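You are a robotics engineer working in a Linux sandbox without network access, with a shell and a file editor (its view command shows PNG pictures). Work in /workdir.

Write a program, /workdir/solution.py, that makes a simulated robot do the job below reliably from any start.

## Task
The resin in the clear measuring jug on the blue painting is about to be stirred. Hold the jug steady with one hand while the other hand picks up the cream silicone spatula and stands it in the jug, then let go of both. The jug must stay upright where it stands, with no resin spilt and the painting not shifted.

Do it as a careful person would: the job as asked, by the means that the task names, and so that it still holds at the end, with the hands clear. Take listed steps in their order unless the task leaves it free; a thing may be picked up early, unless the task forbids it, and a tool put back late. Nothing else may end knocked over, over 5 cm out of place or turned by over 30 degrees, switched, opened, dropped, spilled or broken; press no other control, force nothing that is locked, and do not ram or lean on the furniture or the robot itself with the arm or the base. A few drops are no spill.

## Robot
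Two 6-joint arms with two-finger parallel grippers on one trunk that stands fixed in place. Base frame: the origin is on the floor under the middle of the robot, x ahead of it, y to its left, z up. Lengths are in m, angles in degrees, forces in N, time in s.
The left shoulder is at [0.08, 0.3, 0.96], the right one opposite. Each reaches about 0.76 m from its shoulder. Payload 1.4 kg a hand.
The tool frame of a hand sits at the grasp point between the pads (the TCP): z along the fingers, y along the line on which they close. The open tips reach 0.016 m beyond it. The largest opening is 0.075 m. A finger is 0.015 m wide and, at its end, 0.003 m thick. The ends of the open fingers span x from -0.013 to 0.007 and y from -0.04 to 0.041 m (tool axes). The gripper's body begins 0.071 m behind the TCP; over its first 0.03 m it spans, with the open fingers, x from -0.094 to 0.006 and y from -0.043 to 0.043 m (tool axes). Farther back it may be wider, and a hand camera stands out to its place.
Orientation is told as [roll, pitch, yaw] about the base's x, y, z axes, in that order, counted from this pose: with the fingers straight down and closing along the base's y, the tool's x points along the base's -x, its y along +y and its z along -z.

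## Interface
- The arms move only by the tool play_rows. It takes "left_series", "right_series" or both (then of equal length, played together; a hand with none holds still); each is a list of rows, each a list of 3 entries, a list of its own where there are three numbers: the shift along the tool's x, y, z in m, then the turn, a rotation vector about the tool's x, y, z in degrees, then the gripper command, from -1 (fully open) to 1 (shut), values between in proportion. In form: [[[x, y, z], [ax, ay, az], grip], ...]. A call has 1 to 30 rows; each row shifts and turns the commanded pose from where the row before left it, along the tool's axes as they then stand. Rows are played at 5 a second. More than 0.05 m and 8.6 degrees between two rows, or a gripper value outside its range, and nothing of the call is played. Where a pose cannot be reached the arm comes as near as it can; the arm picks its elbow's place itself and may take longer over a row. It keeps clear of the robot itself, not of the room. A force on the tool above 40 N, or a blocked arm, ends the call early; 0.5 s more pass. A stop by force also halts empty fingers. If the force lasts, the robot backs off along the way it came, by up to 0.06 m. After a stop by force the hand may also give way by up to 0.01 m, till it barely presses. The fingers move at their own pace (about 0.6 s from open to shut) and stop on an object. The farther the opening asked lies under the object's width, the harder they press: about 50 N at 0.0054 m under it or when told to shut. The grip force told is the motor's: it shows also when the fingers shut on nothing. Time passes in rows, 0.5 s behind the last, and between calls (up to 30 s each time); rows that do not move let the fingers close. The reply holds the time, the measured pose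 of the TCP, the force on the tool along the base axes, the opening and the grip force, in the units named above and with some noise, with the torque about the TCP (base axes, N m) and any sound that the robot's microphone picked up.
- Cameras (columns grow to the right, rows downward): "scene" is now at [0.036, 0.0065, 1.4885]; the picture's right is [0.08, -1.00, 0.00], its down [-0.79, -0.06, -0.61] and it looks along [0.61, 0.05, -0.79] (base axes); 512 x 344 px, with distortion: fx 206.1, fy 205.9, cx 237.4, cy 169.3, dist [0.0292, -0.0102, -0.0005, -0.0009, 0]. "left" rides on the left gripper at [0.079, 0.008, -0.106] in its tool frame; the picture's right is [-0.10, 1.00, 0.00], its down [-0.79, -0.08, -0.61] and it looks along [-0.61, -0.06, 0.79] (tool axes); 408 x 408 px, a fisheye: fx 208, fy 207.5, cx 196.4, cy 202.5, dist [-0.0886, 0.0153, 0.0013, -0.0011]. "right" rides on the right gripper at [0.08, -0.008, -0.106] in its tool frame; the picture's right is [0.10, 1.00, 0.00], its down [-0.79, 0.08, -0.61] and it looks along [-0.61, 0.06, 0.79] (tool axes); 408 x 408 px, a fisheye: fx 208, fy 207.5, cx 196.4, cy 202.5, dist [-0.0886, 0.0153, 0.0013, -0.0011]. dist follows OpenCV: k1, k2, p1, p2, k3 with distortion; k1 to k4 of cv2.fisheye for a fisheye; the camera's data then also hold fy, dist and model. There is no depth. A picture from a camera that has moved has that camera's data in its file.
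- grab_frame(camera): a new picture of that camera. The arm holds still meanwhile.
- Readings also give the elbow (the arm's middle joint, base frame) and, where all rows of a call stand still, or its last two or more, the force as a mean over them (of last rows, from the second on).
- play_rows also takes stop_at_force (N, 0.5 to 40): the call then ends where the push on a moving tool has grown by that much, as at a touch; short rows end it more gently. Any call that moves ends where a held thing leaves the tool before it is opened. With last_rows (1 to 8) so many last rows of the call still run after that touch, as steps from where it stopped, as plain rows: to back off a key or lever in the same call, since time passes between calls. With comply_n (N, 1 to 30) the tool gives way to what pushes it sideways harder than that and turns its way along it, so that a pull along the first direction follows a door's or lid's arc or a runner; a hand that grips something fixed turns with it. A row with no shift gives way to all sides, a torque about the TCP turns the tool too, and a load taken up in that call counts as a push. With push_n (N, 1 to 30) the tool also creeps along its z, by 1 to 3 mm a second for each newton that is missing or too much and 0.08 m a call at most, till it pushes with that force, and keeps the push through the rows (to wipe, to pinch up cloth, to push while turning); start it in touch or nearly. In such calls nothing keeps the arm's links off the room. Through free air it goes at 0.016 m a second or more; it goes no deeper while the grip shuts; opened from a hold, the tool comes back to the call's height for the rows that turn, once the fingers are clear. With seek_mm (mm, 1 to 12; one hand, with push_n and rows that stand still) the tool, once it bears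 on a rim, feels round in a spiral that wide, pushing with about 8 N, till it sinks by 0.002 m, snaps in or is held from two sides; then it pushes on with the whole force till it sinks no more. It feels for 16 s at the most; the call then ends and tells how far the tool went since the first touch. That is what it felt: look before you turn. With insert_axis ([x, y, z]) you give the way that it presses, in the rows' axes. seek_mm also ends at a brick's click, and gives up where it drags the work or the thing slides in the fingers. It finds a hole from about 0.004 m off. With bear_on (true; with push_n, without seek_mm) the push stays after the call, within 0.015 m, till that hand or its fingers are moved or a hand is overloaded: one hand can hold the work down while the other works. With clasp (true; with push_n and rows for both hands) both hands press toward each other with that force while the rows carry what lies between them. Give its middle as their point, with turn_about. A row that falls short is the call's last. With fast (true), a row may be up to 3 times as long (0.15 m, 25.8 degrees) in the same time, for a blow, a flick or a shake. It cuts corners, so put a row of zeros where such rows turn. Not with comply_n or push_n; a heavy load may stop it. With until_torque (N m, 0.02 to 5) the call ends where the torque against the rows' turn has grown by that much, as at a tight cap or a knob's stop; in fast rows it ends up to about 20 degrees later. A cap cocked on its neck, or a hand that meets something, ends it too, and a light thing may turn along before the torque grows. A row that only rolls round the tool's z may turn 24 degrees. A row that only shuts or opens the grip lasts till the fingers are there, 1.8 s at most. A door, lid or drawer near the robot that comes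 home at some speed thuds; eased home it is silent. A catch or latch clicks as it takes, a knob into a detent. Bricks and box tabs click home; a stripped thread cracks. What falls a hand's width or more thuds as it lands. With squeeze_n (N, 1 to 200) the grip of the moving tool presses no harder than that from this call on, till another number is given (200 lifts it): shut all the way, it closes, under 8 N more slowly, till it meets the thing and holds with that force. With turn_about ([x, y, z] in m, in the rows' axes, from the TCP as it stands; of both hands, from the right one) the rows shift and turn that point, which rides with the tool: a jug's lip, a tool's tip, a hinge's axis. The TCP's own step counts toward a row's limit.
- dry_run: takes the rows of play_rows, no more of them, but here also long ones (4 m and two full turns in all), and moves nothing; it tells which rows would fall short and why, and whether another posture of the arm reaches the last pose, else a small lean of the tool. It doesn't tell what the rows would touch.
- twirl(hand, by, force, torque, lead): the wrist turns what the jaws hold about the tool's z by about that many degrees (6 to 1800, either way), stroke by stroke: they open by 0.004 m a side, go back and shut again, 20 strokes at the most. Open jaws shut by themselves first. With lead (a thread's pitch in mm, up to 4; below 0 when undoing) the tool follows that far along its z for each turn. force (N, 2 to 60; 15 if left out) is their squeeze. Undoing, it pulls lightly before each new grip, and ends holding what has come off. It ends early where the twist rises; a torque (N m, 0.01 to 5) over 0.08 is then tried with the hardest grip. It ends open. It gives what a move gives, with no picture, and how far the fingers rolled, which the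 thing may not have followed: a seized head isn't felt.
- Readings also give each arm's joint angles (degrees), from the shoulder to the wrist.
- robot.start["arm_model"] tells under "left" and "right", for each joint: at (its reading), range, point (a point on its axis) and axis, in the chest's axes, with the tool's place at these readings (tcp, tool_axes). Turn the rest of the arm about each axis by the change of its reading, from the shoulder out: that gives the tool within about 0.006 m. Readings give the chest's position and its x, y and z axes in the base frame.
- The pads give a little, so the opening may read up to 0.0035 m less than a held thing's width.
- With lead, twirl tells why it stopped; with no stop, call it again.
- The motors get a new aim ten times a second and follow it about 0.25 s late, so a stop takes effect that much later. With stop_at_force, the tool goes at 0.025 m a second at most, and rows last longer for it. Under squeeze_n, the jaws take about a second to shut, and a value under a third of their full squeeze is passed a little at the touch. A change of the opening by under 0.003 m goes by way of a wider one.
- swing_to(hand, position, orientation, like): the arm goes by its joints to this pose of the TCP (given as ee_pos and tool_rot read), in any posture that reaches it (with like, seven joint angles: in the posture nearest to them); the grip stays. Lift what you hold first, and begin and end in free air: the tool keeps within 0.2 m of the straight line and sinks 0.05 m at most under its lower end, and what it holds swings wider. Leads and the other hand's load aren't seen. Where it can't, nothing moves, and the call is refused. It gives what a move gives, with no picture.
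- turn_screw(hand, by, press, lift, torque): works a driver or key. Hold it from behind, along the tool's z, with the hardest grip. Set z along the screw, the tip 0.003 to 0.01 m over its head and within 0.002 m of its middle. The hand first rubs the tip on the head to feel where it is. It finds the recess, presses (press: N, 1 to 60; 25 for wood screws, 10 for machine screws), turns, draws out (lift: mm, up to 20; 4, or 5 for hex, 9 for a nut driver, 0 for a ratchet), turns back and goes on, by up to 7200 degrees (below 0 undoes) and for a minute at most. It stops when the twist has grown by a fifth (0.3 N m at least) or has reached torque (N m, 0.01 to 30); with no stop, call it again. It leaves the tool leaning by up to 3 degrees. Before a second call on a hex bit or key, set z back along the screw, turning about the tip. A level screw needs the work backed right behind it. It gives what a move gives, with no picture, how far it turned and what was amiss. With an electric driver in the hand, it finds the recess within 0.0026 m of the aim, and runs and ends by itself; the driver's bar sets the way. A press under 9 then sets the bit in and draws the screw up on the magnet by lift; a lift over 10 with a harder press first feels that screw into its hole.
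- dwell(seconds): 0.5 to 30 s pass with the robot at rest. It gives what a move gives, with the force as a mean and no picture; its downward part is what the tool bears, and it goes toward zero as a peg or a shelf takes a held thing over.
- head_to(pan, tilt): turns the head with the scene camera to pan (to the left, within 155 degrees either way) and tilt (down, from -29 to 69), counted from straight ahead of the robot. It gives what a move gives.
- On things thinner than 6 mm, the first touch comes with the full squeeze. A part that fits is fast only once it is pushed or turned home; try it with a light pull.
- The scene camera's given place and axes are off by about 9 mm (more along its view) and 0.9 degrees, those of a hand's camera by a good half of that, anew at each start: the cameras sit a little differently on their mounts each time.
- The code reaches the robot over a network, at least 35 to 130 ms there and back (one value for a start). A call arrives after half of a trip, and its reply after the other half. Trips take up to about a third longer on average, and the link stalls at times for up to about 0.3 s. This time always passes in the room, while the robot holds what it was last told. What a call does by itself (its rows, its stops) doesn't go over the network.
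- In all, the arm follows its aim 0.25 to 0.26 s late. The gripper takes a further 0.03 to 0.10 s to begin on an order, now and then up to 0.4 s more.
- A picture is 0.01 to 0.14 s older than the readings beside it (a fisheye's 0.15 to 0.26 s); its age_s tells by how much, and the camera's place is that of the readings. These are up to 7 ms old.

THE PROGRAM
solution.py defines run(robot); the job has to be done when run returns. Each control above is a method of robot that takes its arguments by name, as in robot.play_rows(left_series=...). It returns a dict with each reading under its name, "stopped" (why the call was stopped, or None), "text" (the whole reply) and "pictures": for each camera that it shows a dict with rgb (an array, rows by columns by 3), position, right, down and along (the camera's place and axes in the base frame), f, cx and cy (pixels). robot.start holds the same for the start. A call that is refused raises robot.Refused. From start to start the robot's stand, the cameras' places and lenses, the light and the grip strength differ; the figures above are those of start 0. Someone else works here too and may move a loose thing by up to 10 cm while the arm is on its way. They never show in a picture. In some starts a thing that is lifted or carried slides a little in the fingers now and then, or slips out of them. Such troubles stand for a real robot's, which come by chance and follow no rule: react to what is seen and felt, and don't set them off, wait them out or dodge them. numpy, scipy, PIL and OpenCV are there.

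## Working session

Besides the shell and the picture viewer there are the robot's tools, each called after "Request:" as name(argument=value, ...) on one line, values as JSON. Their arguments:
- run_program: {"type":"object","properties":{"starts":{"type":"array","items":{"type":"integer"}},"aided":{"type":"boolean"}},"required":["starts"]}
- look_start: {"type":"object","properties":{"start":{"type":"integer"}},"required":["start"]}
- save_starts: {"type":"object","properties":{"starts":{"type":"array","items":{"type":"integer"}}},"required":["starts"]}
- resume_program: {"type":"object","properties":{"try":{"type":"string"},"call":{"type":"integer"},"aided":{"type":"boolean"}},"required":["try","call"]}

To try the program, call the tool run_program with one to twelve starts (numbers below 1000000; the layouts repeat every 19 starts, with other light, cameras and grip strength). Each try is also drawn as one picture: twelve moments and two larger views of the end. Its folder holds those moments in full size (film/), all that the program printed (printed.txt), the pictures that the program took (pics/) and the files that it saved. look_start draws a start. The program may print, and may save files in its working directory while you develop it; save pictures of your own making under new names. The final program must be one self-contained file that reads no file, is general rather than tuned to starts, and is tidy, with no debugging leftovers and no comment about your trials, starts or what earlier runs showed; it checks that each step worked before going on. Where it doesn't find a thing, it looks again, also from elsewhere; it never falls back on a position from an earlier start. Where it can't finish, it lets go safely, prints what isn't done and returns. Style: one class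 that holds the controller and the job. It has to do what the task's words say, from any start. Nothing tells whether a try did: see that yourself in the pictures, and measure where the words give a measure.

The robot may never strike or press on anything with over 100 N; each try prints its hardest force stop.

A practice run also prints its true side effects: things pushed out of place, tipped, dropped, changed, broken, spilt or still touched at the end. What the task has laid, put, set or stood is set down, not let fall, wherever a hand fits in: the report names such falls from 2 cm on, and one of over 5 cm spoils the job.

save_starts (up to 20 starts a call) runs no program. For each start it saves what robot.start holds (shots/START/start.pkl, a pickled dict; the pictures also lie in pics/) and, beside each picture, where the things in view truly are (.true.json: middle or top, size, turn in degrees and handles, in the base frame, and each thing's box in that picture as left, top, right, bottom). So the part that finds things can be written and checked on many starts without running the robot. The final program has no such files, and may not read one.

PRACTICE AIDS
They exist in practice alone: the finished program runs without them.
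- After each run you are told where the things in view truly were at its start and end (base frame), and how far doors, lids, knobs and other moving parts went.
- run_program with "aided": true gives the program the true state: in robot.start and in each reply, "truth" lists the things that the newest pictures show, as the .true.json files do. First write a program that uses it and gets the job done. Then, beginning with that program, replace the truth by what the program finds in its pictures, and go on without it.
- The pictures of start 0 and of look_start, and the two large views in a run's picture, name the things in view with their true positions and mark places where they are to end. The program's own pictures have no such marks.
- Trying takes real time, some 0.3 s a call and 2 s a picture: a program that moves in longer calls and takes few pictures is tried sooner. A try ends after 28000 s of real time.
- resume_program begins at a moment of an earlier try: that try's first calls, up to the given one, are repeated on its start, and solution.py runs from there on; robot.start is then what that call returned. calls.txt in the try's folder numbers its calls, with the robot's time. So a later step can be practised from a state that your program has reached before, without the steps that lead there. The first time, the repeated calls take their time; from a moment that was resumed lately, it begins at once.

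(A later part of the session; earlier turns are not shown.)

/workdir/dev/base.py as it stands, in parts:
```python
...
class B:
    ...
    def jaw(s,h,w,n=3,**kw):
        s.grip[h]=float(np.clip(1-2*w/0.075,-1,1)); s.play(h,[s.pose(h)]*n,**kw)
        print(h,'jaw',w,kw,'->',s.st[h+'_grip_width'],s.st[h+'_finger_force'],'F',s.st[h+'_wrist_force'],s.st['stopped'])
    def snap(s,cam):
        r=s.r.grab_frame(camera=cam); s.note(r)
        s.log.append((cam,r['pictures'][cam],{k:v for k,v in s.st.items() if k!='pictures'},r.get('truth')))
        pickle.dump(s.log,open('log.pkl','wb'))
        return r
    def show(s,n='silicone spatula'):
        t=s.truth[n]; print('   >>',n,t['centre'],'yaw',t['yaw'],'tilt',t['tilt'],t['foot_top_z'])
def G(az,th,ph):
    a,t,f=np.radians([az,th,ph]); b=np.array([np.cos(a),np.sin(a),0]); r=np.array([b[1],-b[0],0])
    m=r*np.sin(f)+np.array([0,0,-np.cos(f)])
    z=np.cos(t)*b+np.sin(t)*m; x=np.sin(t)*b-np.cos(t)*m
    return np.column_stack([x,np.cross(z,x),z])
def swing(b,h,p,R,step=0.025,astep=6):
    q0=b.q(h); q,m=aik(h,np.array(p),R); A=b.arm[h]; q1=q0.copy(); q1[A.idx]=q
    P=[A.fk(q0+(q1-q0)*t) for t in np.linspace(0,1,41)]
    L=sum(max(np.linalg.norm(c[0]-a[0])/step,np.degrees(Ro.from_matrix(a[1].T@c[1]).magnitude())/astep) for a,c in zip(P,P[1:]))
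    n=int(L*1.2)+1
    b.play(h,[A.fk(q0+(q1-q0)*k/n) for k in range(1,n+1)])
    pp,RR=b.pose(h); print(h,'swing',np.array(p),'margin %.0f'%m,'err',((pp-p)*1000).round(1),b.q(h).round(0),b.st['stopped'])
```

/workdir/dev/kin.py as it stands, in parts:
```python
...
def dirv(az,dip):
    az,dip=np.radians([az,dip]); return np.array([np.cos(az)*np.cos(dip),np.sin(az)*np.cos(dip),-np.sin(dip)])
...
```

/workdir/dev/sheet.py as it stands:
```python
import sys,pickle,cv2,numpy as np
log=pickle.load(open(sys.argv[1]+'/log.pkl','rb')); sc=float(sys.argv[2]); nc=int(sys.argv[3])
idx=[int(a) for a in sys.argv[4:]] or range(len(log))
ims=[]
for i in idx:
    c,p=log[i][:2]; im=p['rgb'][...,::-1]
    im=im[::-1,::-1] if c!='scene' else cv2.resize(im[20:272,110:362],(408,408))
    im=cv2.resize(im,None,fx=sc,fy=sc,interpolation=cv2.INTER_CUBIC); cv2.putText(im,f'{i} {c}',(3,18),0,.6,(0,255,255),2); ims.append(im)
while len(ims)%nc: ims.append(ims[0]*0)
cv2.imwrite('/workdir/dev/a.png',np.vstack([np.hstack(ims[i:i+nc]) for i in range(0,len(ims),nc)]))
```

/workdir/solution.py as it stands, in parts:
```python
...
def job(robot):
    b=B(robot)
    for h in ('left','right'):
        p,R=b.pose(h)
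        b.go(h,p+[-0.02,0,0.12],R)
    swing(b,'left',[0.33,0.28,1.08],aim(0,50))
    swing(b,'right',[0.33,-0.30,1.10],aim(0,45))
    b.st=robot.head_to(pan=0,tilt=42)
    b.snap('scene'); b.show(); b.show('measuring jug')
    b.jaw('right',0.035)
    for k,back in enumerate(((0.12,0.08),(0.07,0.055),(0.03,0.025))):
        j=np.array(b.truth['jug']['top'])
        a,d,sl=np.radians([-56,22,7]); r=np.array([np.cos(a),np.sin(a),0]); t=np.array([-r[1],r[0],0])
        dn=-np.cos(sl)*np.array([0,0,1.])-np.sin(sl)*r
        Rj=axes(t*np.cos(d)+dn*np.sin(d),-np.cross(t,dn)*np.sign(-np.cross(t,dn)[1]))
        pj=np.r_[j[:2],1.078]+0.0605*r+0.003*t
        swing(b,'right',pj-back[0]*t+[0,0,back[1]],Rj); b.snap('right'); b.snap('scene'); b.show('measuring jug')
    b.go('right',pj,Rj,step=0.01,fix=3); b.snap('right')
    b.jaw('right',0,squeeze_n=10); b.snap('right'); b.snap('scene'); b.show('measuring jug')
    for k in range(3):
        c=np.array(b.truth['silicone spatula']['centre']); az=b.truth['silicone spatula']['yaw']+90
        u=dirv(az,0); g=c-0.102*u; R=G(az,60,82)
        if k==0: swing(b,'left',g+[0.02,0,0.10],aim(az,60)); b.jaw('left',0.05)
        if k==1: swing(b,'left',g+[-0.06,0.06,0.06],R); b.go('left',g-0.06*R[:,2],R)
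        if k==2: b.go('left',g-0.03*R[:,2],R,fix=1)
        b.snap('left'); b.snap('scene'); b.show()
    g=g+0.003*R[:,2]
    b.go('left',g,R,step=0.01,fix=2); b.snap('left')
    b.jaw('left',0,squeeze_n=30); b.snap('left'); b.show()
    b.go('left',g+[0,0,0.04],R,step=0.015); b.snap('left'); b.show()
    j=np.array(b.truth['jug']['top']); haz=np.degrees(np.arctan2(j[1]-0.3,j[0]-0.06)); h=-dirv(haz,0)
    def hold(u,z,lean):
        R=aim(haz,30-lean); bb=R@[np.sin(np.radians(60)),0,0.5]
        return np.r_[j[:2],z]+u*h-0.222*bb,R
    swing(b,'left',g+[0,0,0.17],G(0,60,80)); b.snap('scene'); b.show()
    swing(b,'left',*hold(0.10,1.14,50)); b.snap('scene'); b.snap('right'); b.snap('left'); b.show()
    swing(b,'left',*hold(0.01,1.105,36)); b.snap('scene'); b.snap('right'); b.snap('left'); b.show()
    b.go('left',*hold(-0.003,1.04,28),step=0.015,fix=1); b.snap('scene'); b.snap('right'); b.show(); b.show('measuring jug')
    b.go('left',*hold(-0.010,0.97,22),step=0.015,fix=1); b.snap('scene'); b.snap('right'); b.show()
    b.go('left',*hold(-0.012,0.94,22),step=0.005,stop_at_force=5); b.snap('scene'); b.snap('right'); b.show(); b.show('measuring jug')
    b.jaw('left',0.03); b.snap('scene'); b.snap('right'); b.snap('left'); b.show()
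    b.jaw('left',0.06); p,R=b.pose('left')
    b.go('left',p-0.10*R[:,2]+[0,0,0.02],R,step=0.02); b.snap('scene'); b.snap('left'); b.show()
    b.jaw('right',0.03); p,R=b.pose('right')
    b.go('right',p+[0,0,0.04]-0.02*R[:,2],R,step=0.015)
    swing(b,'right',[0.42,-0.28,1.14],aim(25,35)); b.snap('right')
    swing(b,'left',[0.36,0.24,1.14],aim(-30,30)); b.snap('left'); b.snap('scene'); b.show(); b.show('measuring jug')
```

Request:
run_program(starts=[1], aided=true)

```text
start 1: the program ran to its end; ended at 71 s after 76 calls; force stops 0; side effects: none; picture: runs/007_start1/film.png
truly, at the start (base frame, m): measuring jug middle [0.641, -0.109, 1.009], turned -89.0 degrees; silicone spatula middle [0.568, 0.15, 0.942], turned -90.0 degrees; jug top [0.641, -0.126, 0.942], turned -89.0 degrees; stand cup middle [0.549, -0.323, 0.89], turned -70.0 degrees; notched spreader middle [0.571, -0.496, 0.861], turned -98.0 degrees; stand cup middle [0.552, 0.189, 0.89], turned -50.0 degrees; fourth drawer middle [0.638, -0.5, 0.719], slid to 0.0 (shut 0.0, open 0.36); pour painting middle [0.652, -0.046, 0.929], turned -88.0 degrees; stoneware spatula pot middle [0.63, 0.47, 0.923], turned -90.0 degrees; second drawer middle [0.64, 0.382, 0.72], slid to 0.0 (shut 0.0, open 0.36); mixing cup middle [0.55, -0.65, 0.906], turned -90.0 degrees; third drawer middle [0.638, -0.038, 0.719], slid to 0.0 (shut 0.0, open 0.36); mixing cup middle [0.805, -0.427, 0.906], turned -90.0 degrees
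truly, at the end (base frame, m): measuring jug middle [0.641, -0.108, 1.009], turned -89.0 degrees; silicone spatula middle [0.61, -0.095, 1.063], turned -39.0 degrees; jug top [0.641, -0.126, 0.942], turned -89.0 degrees; stand cup middle [0.549, -0.323, 0.89], turned -70.0 degrees; stand cup middle [0.552, 0.189, 0.89], turned -50.0 degrees; notched spreader middle [0.571, -0.496, 0.861], turned -98.0 degrees; pour painting middle [0.652, -0.046, 0.929], turned -89.0 degrees; stoneware spatula pot middle [0.63, 0.47, 0.923], turned -90.0 degrees
truly, parts that move: fourth drawer slides from 0 (shut) to 360 (open) mm: 0 at the start, 0 to 0 on the way, 0 at the end; second drawer slides from 0 (shut) to 360 (open) mm: 0 at the start, 0 to 0 on the way, 0 at the end; third drawer slides from 0 (shut) to 360 (open) mm: 0 at the start, 0 to 0 on the way, 0 at the end
```

```bash
cd /workdir; cut -c1-170 runs/007_start1/detail.txt | tail -n +9 | sed 's/silicone spatula/S/; s/measuring jug/J/; s/ stop None//'; python3 -c "
import pickle
print([(i,l[0][0]) for i,l in enumerate(pickle.load(open('runs/007_start1/log.pkl','rb')))])"; python3 dev/sheet.py runs/007_start1 0.95 4 5 8 9 12 14 17 22 23 24 25 32 33 34 36 39 41
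```

```text
   >> J [0.641, -0.109, 1.009] yaw -89.0 tilt 0 [0.938, 1.079]
right swing [ 0.6193 -0.2136  1.133 ] margin 36 err [-0.1 -1.8  1.9] [-0. 29.  0. 57. 31. 55. -8.] None
   >> J [0.641, -0.109, 1.009] yaw -89.0 tilt 0 [0.938, 1.079]
right swing [ 0.6524 -0.1913  1.103 ] margin 31 err [ 1.9 -2.2  2.4] [ 2. 36.  0. 52. 27. 58. -7.] None
   >> J [0.641, -0.109, 1.009] yaw -89.0 tilt 0 [0.938, 1.079]
right go [ 0.6773 -0.1745  1.078 ] err [ 0.2  0.2 -0.8] [ 0.2  0.1 -0. ] q [ 4. 43.  0. 48. 25. 60. -6.] F [-8.1, -0.6, -2.8] w 0.0349 t 17.9
right jaw 0 {'squeeze_n': 10} -> 0.0 30.9 F [-4.4, -0.7, -1.6] None
   >> J [0.641, -0.108, 1.009] yaw -89.0 tilt 0 [0.938, 1.079]
left swing [0.486 0.15  1.042] margin 23 err [1.1 0.3 5. ] [ 21.  25.   0.  61.  64. 100.  18.] None
left jaw 0.05 {} -> 0.0499 0.1 F [-4.6, 2.2, -3.8] None
   >> S [0.568, 0.15, 0.942] yaw -90.0 tilt 90 [0.938, 0.947]
left swing [0.406 0.21  1.002] margin 8 err [ 2.7 -1.1 -3. ] [  -7.   -9.    0.  157.  -40.   24. -110.] None
left go [0.436  0.2015 0.9492] err [-3.7 -0.6  4.9] [ 0.2 -1.5 -0.2] q [  -5.   12.    0.  157.  -65.   26. -109.] F [-1.9, 1.7, 4.6] w 0.0499 t 33.0
   >> S [0.568, 0.15, 0.942] yaw -90.0 tilt 90 [0.938, 0.947]
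left go [0.451  0.1757 0.9456] err [ 0.4  1.1 -1.6] [-0.2  0.5 -0.3] q [   0.   18.    0.  153.  -67.   31. -105.] F [-2.6, 0.5, 2.0] w 0.0499 t 34.2
left    [0.451  0.1757 0.9456] err [ 1.4  0.4 -1.3] [-0.1  0.4  0.2] q [   1.   18.    0.  153.  -67.   32. -105.] F [1.0, 1.4, -0.3] w 0.0499 t 34.9
   >> S [0.568, 0.15, 0.942] yaw -90.0 tilt 90 [0.938, 0.947]
left go [0.4675 0.1474 0.9416] err [-0.8  0.2  0.9] [ 0.  -0.1  0. ] q [   6.   21.    0.  150.  -69.   37. -103.] F [-2.7, 1.5, 2.2] w 0.0499 t 36.4
left    [0.4675 0.1474 0.9416] err [-0.3  0.2  0.3] [ 0.1 -0.1  0. ] q [   6.   21.    0.  149.  -69.   37. -103.] F [-3.1, 0.4, 2.2] w 0.0499 t 37.1
left jaw 0 {'squeeze_n': 30} -> 0.0077 40.0 F [-2.2, 1.3, 3.6] None
   >> S [0.568, 0.15, 0.943] yaw -90.0 tilt 90 [0.935, 0.952]
left go [0.4675 0.1474 0.9816] err [ 1.1 -1.1 -6.4] [ 0.6  0.7 -0.3] q [   6.   12.    0.  147.  -56.   37. -104.] F [3.5, -0.1, -4.0] w 0.0077 t 41.1
   >> S [0.565, 0.151, 0.952] yaw -91.0 tilt 85 [0.934, 0.969]
left swing [0.4675 0.1474 1.1116] margin 12 err [  6.9   2.6 -22.1] [   6.   -8.    0.  129.  -12.   38. -105.] None
   >> S [0.567, 0.155, 1.057] yaw -91.0 tilt 80 [1.027, 1.087]
left swing [0.4232 0.0337 1.2827] margin 60 err [ 0.9 -3.2 -7.5] [ 37. -13.   0. 112. -28.  90.  -2.] None
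   >> S [0.486, -0.005, 1.188] yaw -40.0 tilt 42 [1.082, 1.294]
left swing [ 0.5277 -0.0429  1.2846] margin 42 err [-7.2  4.3 18.3] [36. 16.  0. 64.  1. 90.  0.] None
   >> S [0.57, -0.064, 1.205] yaw -38.0 tilt 32 [1.089, 1.322]
left go [ 0.5594 -0.0661  1.236 ] err [-0.6 -1.4  7.7] [-0.8 -0.5 -0.1] q [36. 29.  0. 50. 11. 90.  0.] F [-9.8, 8.1, -8.4] w 0.0077 t 51.9
left    [ 0.5594 -0.0661  1.236 ] err [ 1.7 -3.  -1.4] [-0.4 -0.1 -0.2] q [36. 30.  0. 52. 10. 90.  0.] F [-3.8, 2.6, -4.7] w 0.0077 t 52.8
   >> S [0.598, -0.084, 1.13] yaw -38.0 tilt 22 [1.008, 1.252]
   >> J [0.641, -0.108, 1.009] yaw -89.0 tilt 0 [0.938, 1.079]
left go [ 0.582  -0.0827  1.1758] err [-3.4  0.9 10.6] [-1.  -0.8 -0.3] q [36. 35.  0. 49. 12. 90.  0.] F [-2.9, 3.2, 0.3] w 0.0077 t 54.5
left    [ 0.582  -0.0827  1.1758] err [0.2 0.1 2.5] [-0.5 -0.3 -0.1] q [36. 36.  0. 49. 12. 90.  0.] F [-5.0, 3.8, -3.0] w 0.008 t 55.2
   >> S [0.61, -0.093, 1.072] yaw -38.0 tilt 16 [0.948, 1.196]
left go [ 0.5836 -0.0839  1.1458] err [-1.   0.1 29.3] [-0.5 -0.1 -0.3] q [36. 36.  0. 50. 12. 90.  0.] F [-3.1, 3.3, -2.8] w 0.008 stop stopped in row 2 (left hand): the
   >> S [0.61, -0.094, 1.068] yaw -38.0 tilt 16 [0.944, 1.192]
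   >> J [0.641, -0.108, 1.009] yaw -89.0 tilt 0 [0.938, 1.079]
left jaw 0.03 {} -> 0.0298 0.0 F [-4.9, 4.1, -4.6] None
   >> S [0.61, -0.095, 1.063] yaw -39.0 tilt 16 [0.939, 1.187]
left jaw 0.06 {} -> 0.0598 0.0 F [-0.7, 0.3, -1.9] None
left go [ 0.5025 -0.0241  1.2109] err [ 1.5 -1.6 -4.2] [0.6 0.8 0.2] q [36. 12.  0. 76. 10. 90.  0.] F [6.1, -4.6, 4.7] w 0.0598 t 61.2
   >> S [0.61, -0.095, 1.063] yaw -39.0 tilt 16 [0.939, 1.187]
right jaw 0.03 {} -> 0.0301 0.0 F [1.1, 0.3, 0.7] None
right go [ 0.6656 -0.1842  1.1282] err [ 1.8  1.8 -8.3] [ 0.   0.8 -0.2] q [ 4. 44.  0. 34. 37. 60. -6.] F [12.6, 0.0, 5.9] w 0.0301 t 64.2
right swing [ 0.42 -0.28  1.14] margin 39 err [ 3.8 -1.9  7.4] [ -7. -10.   0.  90.  48.  64. -19.] None
left swing [0.36 0.24 1.14] margin 43 err [1.1 1.  3. ] [ -1. -27.   0. 106.  43.  63. -16.] None
   >> S [0.61, -0.095, 1.063] yaw -39.0 tilt 16 [0.939, 1.187]
   >> J [0.641, -0.108, 1.009] yaw -89.0 tilt 0 [0.938, 1.079]
[(0, 's'), (1, 'r'), (2, 's'), (3, 'r'), (4, 's'), (5, 'r'), (6, 's'), (7, 'r'), (8, 'r'), (9, 's'), (10, 'l'), (11, 's'), (12, 'l'), (13, 's'), (14, 'l'), (15, 's'), (16, 'l'), (17, 'l'), (18, 'l'), (19, 's'), (20, 's'), (21, 'r'), (22, 'l'), (23, 's'), (24, 'r'), (25, 'l'), (26, 's'), (27, 'r'), (28, 's'), (29, 'r'), (30, 's'), (31, 'r'), (32, 's'), (33, 'r'), (34, 'l'), (35, 's'), (36, 'l'), (37, 'r'), (38, 'l'), (39, 's')]Traceback (most recent call last):
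  File "/workdir/dev/sheet.py", line 6, in <module>
    c,p=log[i][:2]; im=p['rgb'][...,::-1]
        ~~~^^^
IndexError: list index out of range
```

View /workdir/dev/a.png

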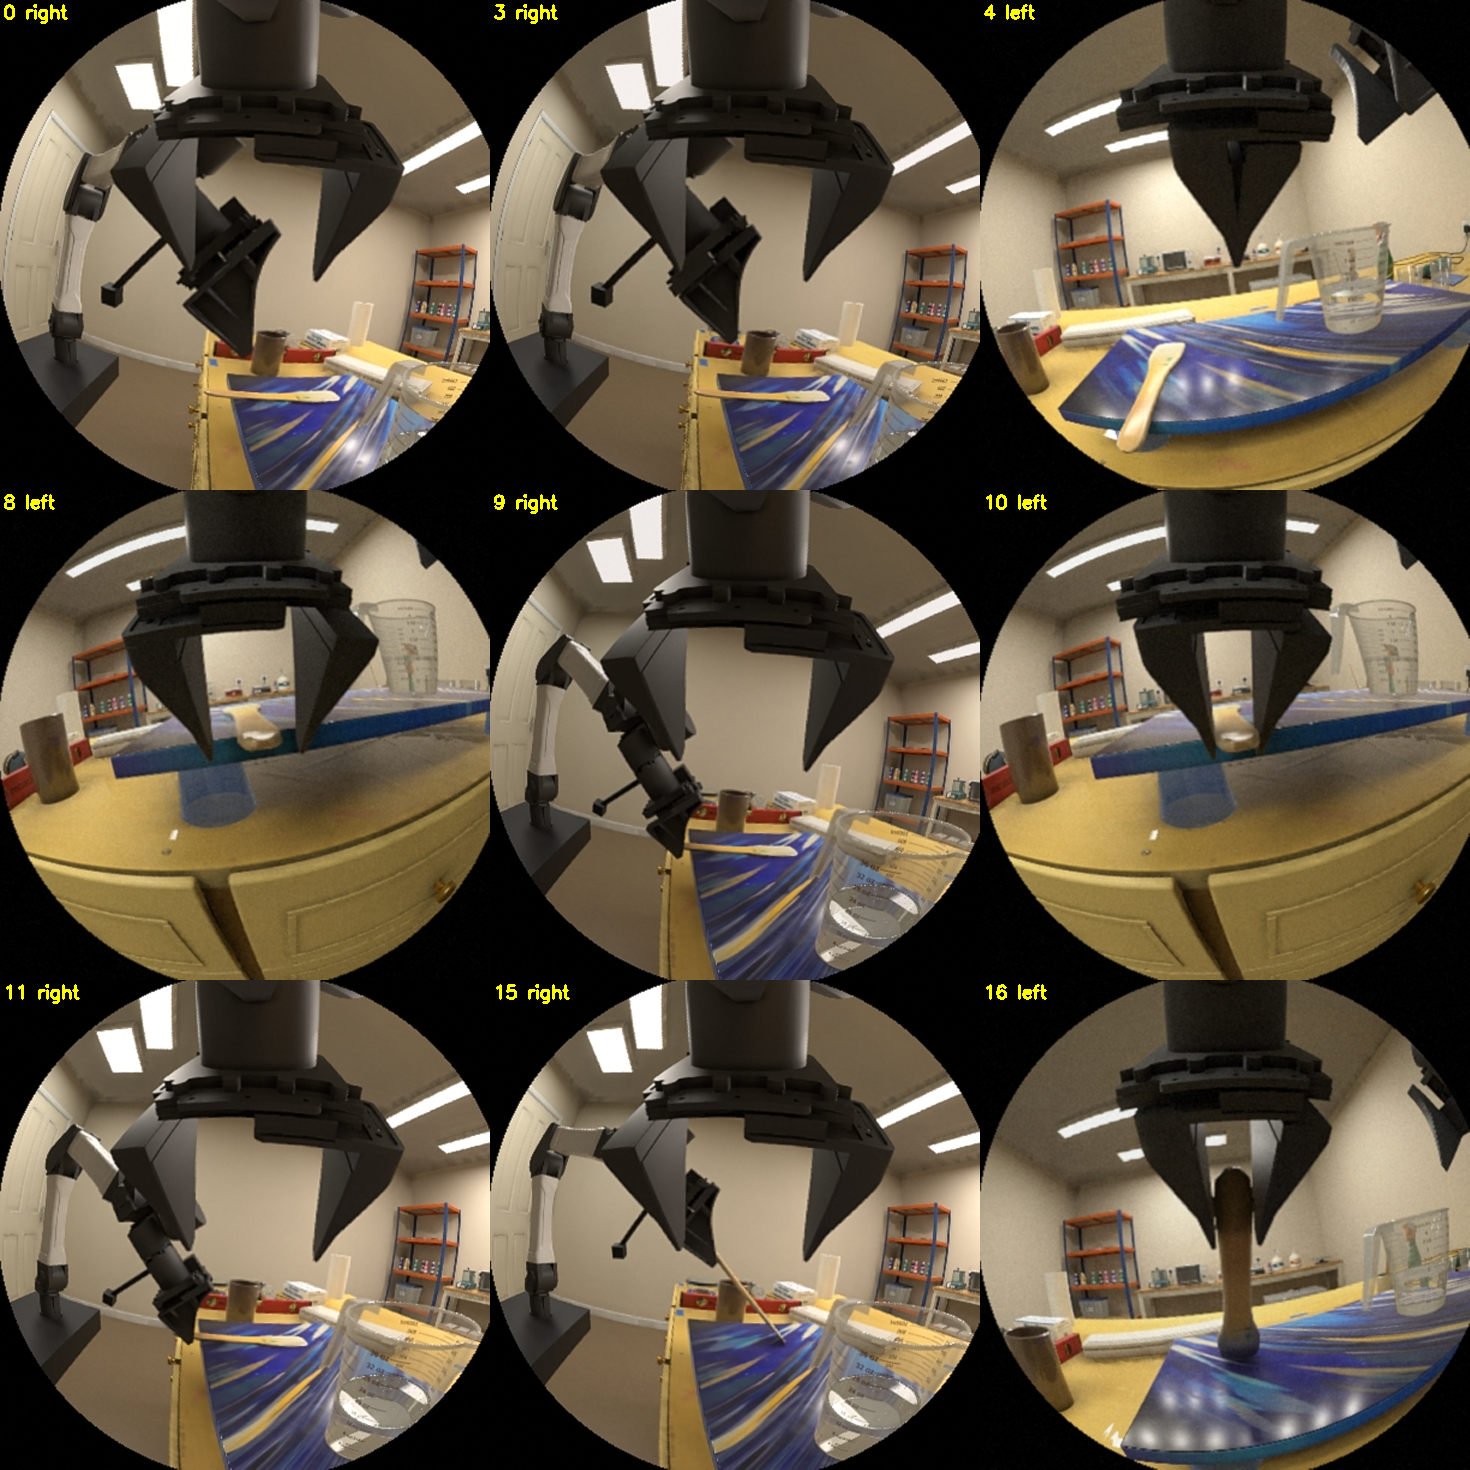

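```bash
cd /workdir; python3 dev/sheet.py runs/007_start1 0.95 4 1 5 7 8 12 14 17 18 23 24 25 31 32 33 38 39
```

```text
(no output)
```

View /workdir/dev/a.png

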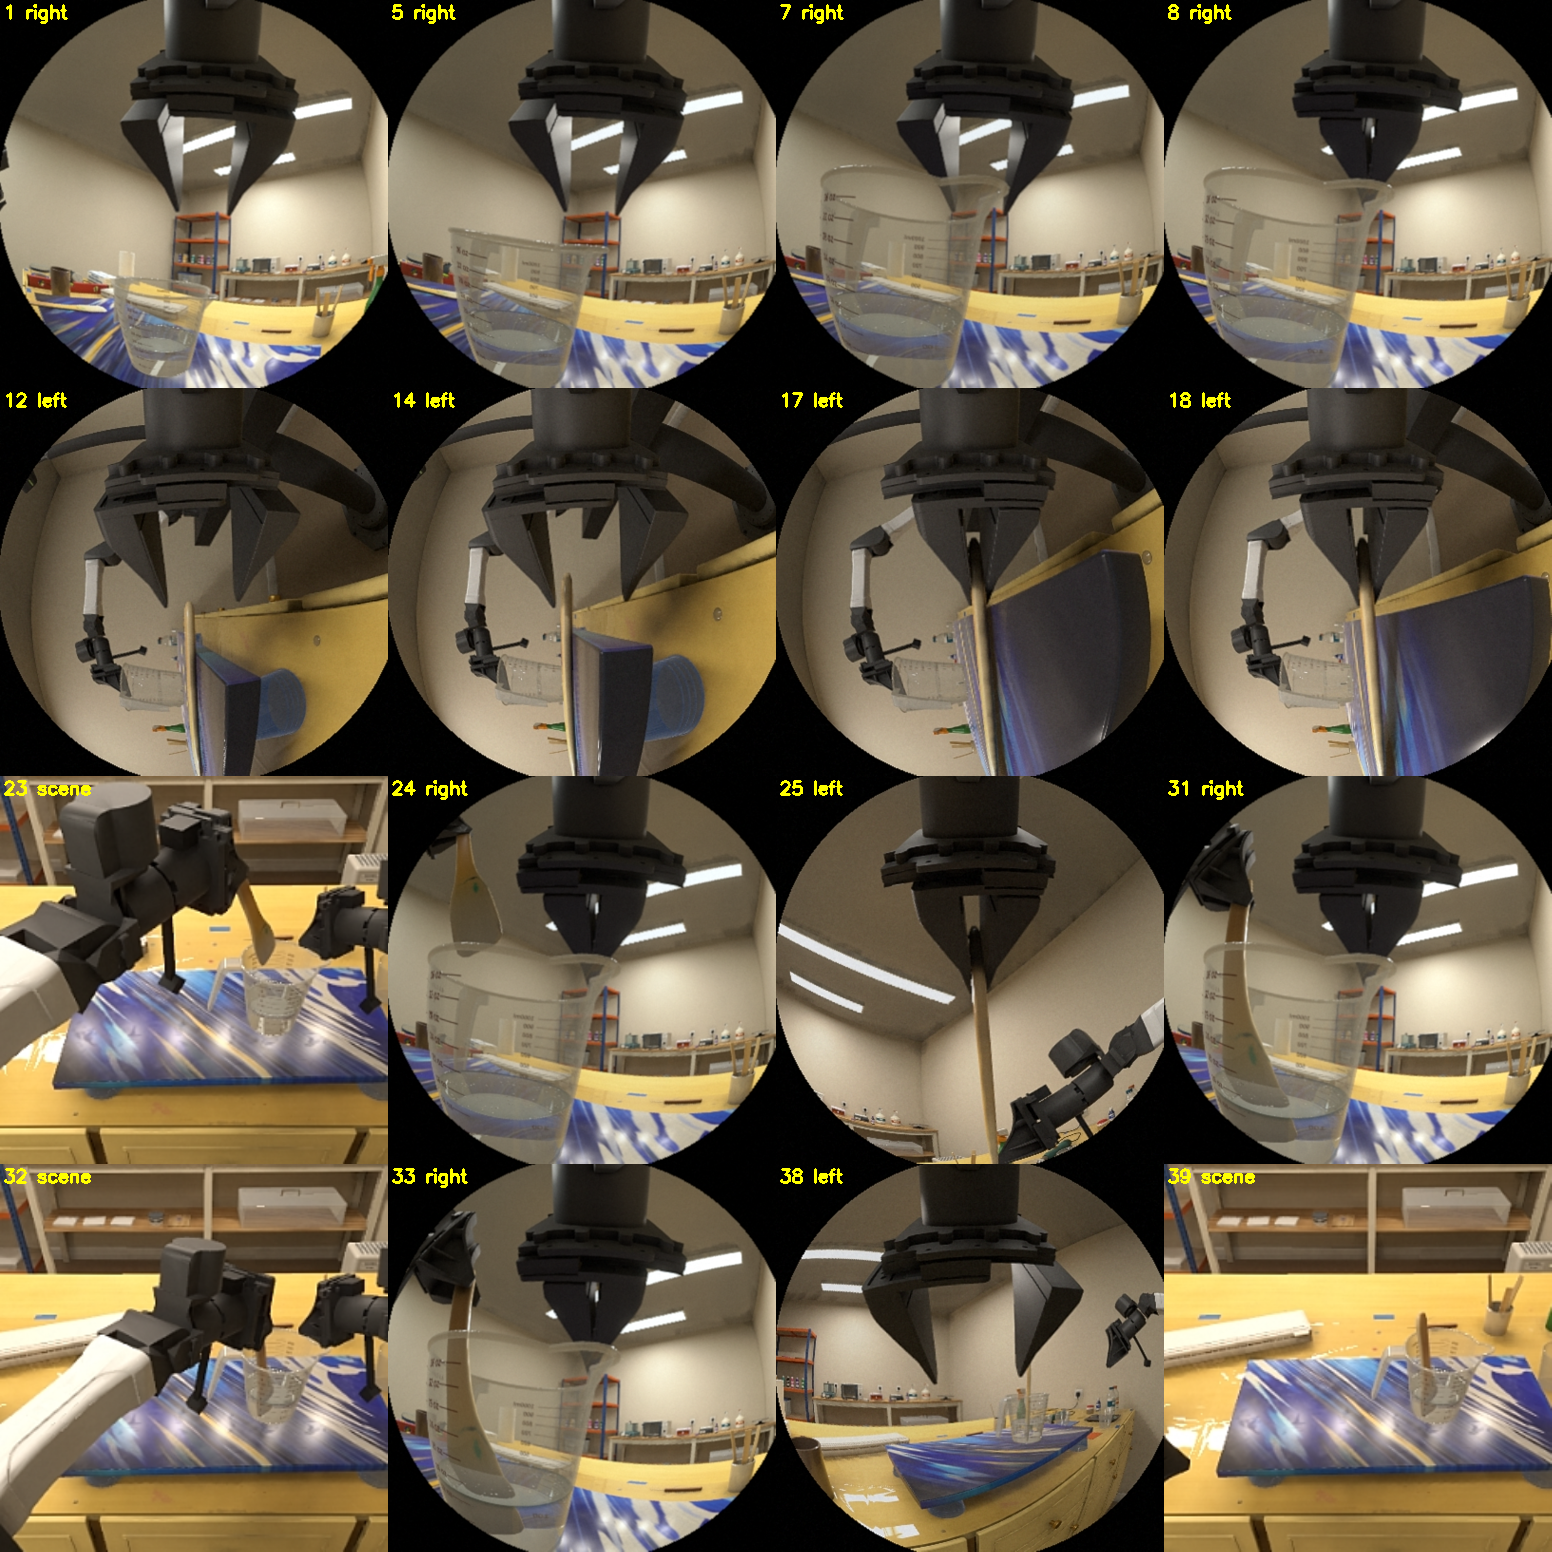

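```bash
cd /workdir; python3 - <<'EOF'
s=open('solution.py').read()
s=s.replace("""    b.jaw('right',0.035)
""","""    b.jaw('right',0.04)
    j=np.array(b.truth['jug']['top'])
    for az,d,z in ((25,0.17,1.15),(25,0.11,1.18)):
        swing(b,'right',np.r_[j[:2],z]-d*dirv(az,0),aim(az,40)); b.snap('right'); b.show('measuring jug')
    b.snap('scene')
""")
s=s.replace("((0.12,0.08),(0.07,0.055),(0.03,0.025))","((0.07,0.055),(0.03,0.025))").replace("np.r_[j[:2],1.078]","np.r_[j[:2],1.074]")
s=s.replace("G(az,60,82)","G(az,55,77)").replace("G(0,60,80)","G(0,55,75)").replace("R=aim(haz,30-lean)","R=aim(haz,30-lean)")
s=s.replace("g+[0.02,0,0.10],aim(az,60)","g+[0.02,0,0.11],aim(az,55)")
s=s.replace("hold(-0.012,0.94,22),step=0.005,stop_at_force=5","hold(-0.012,0.948,22),step=0.005")
open('solution.py','w').write(s)
EOF
cp solution.py dev/proto_aided.py
```

```text
(no output)
```

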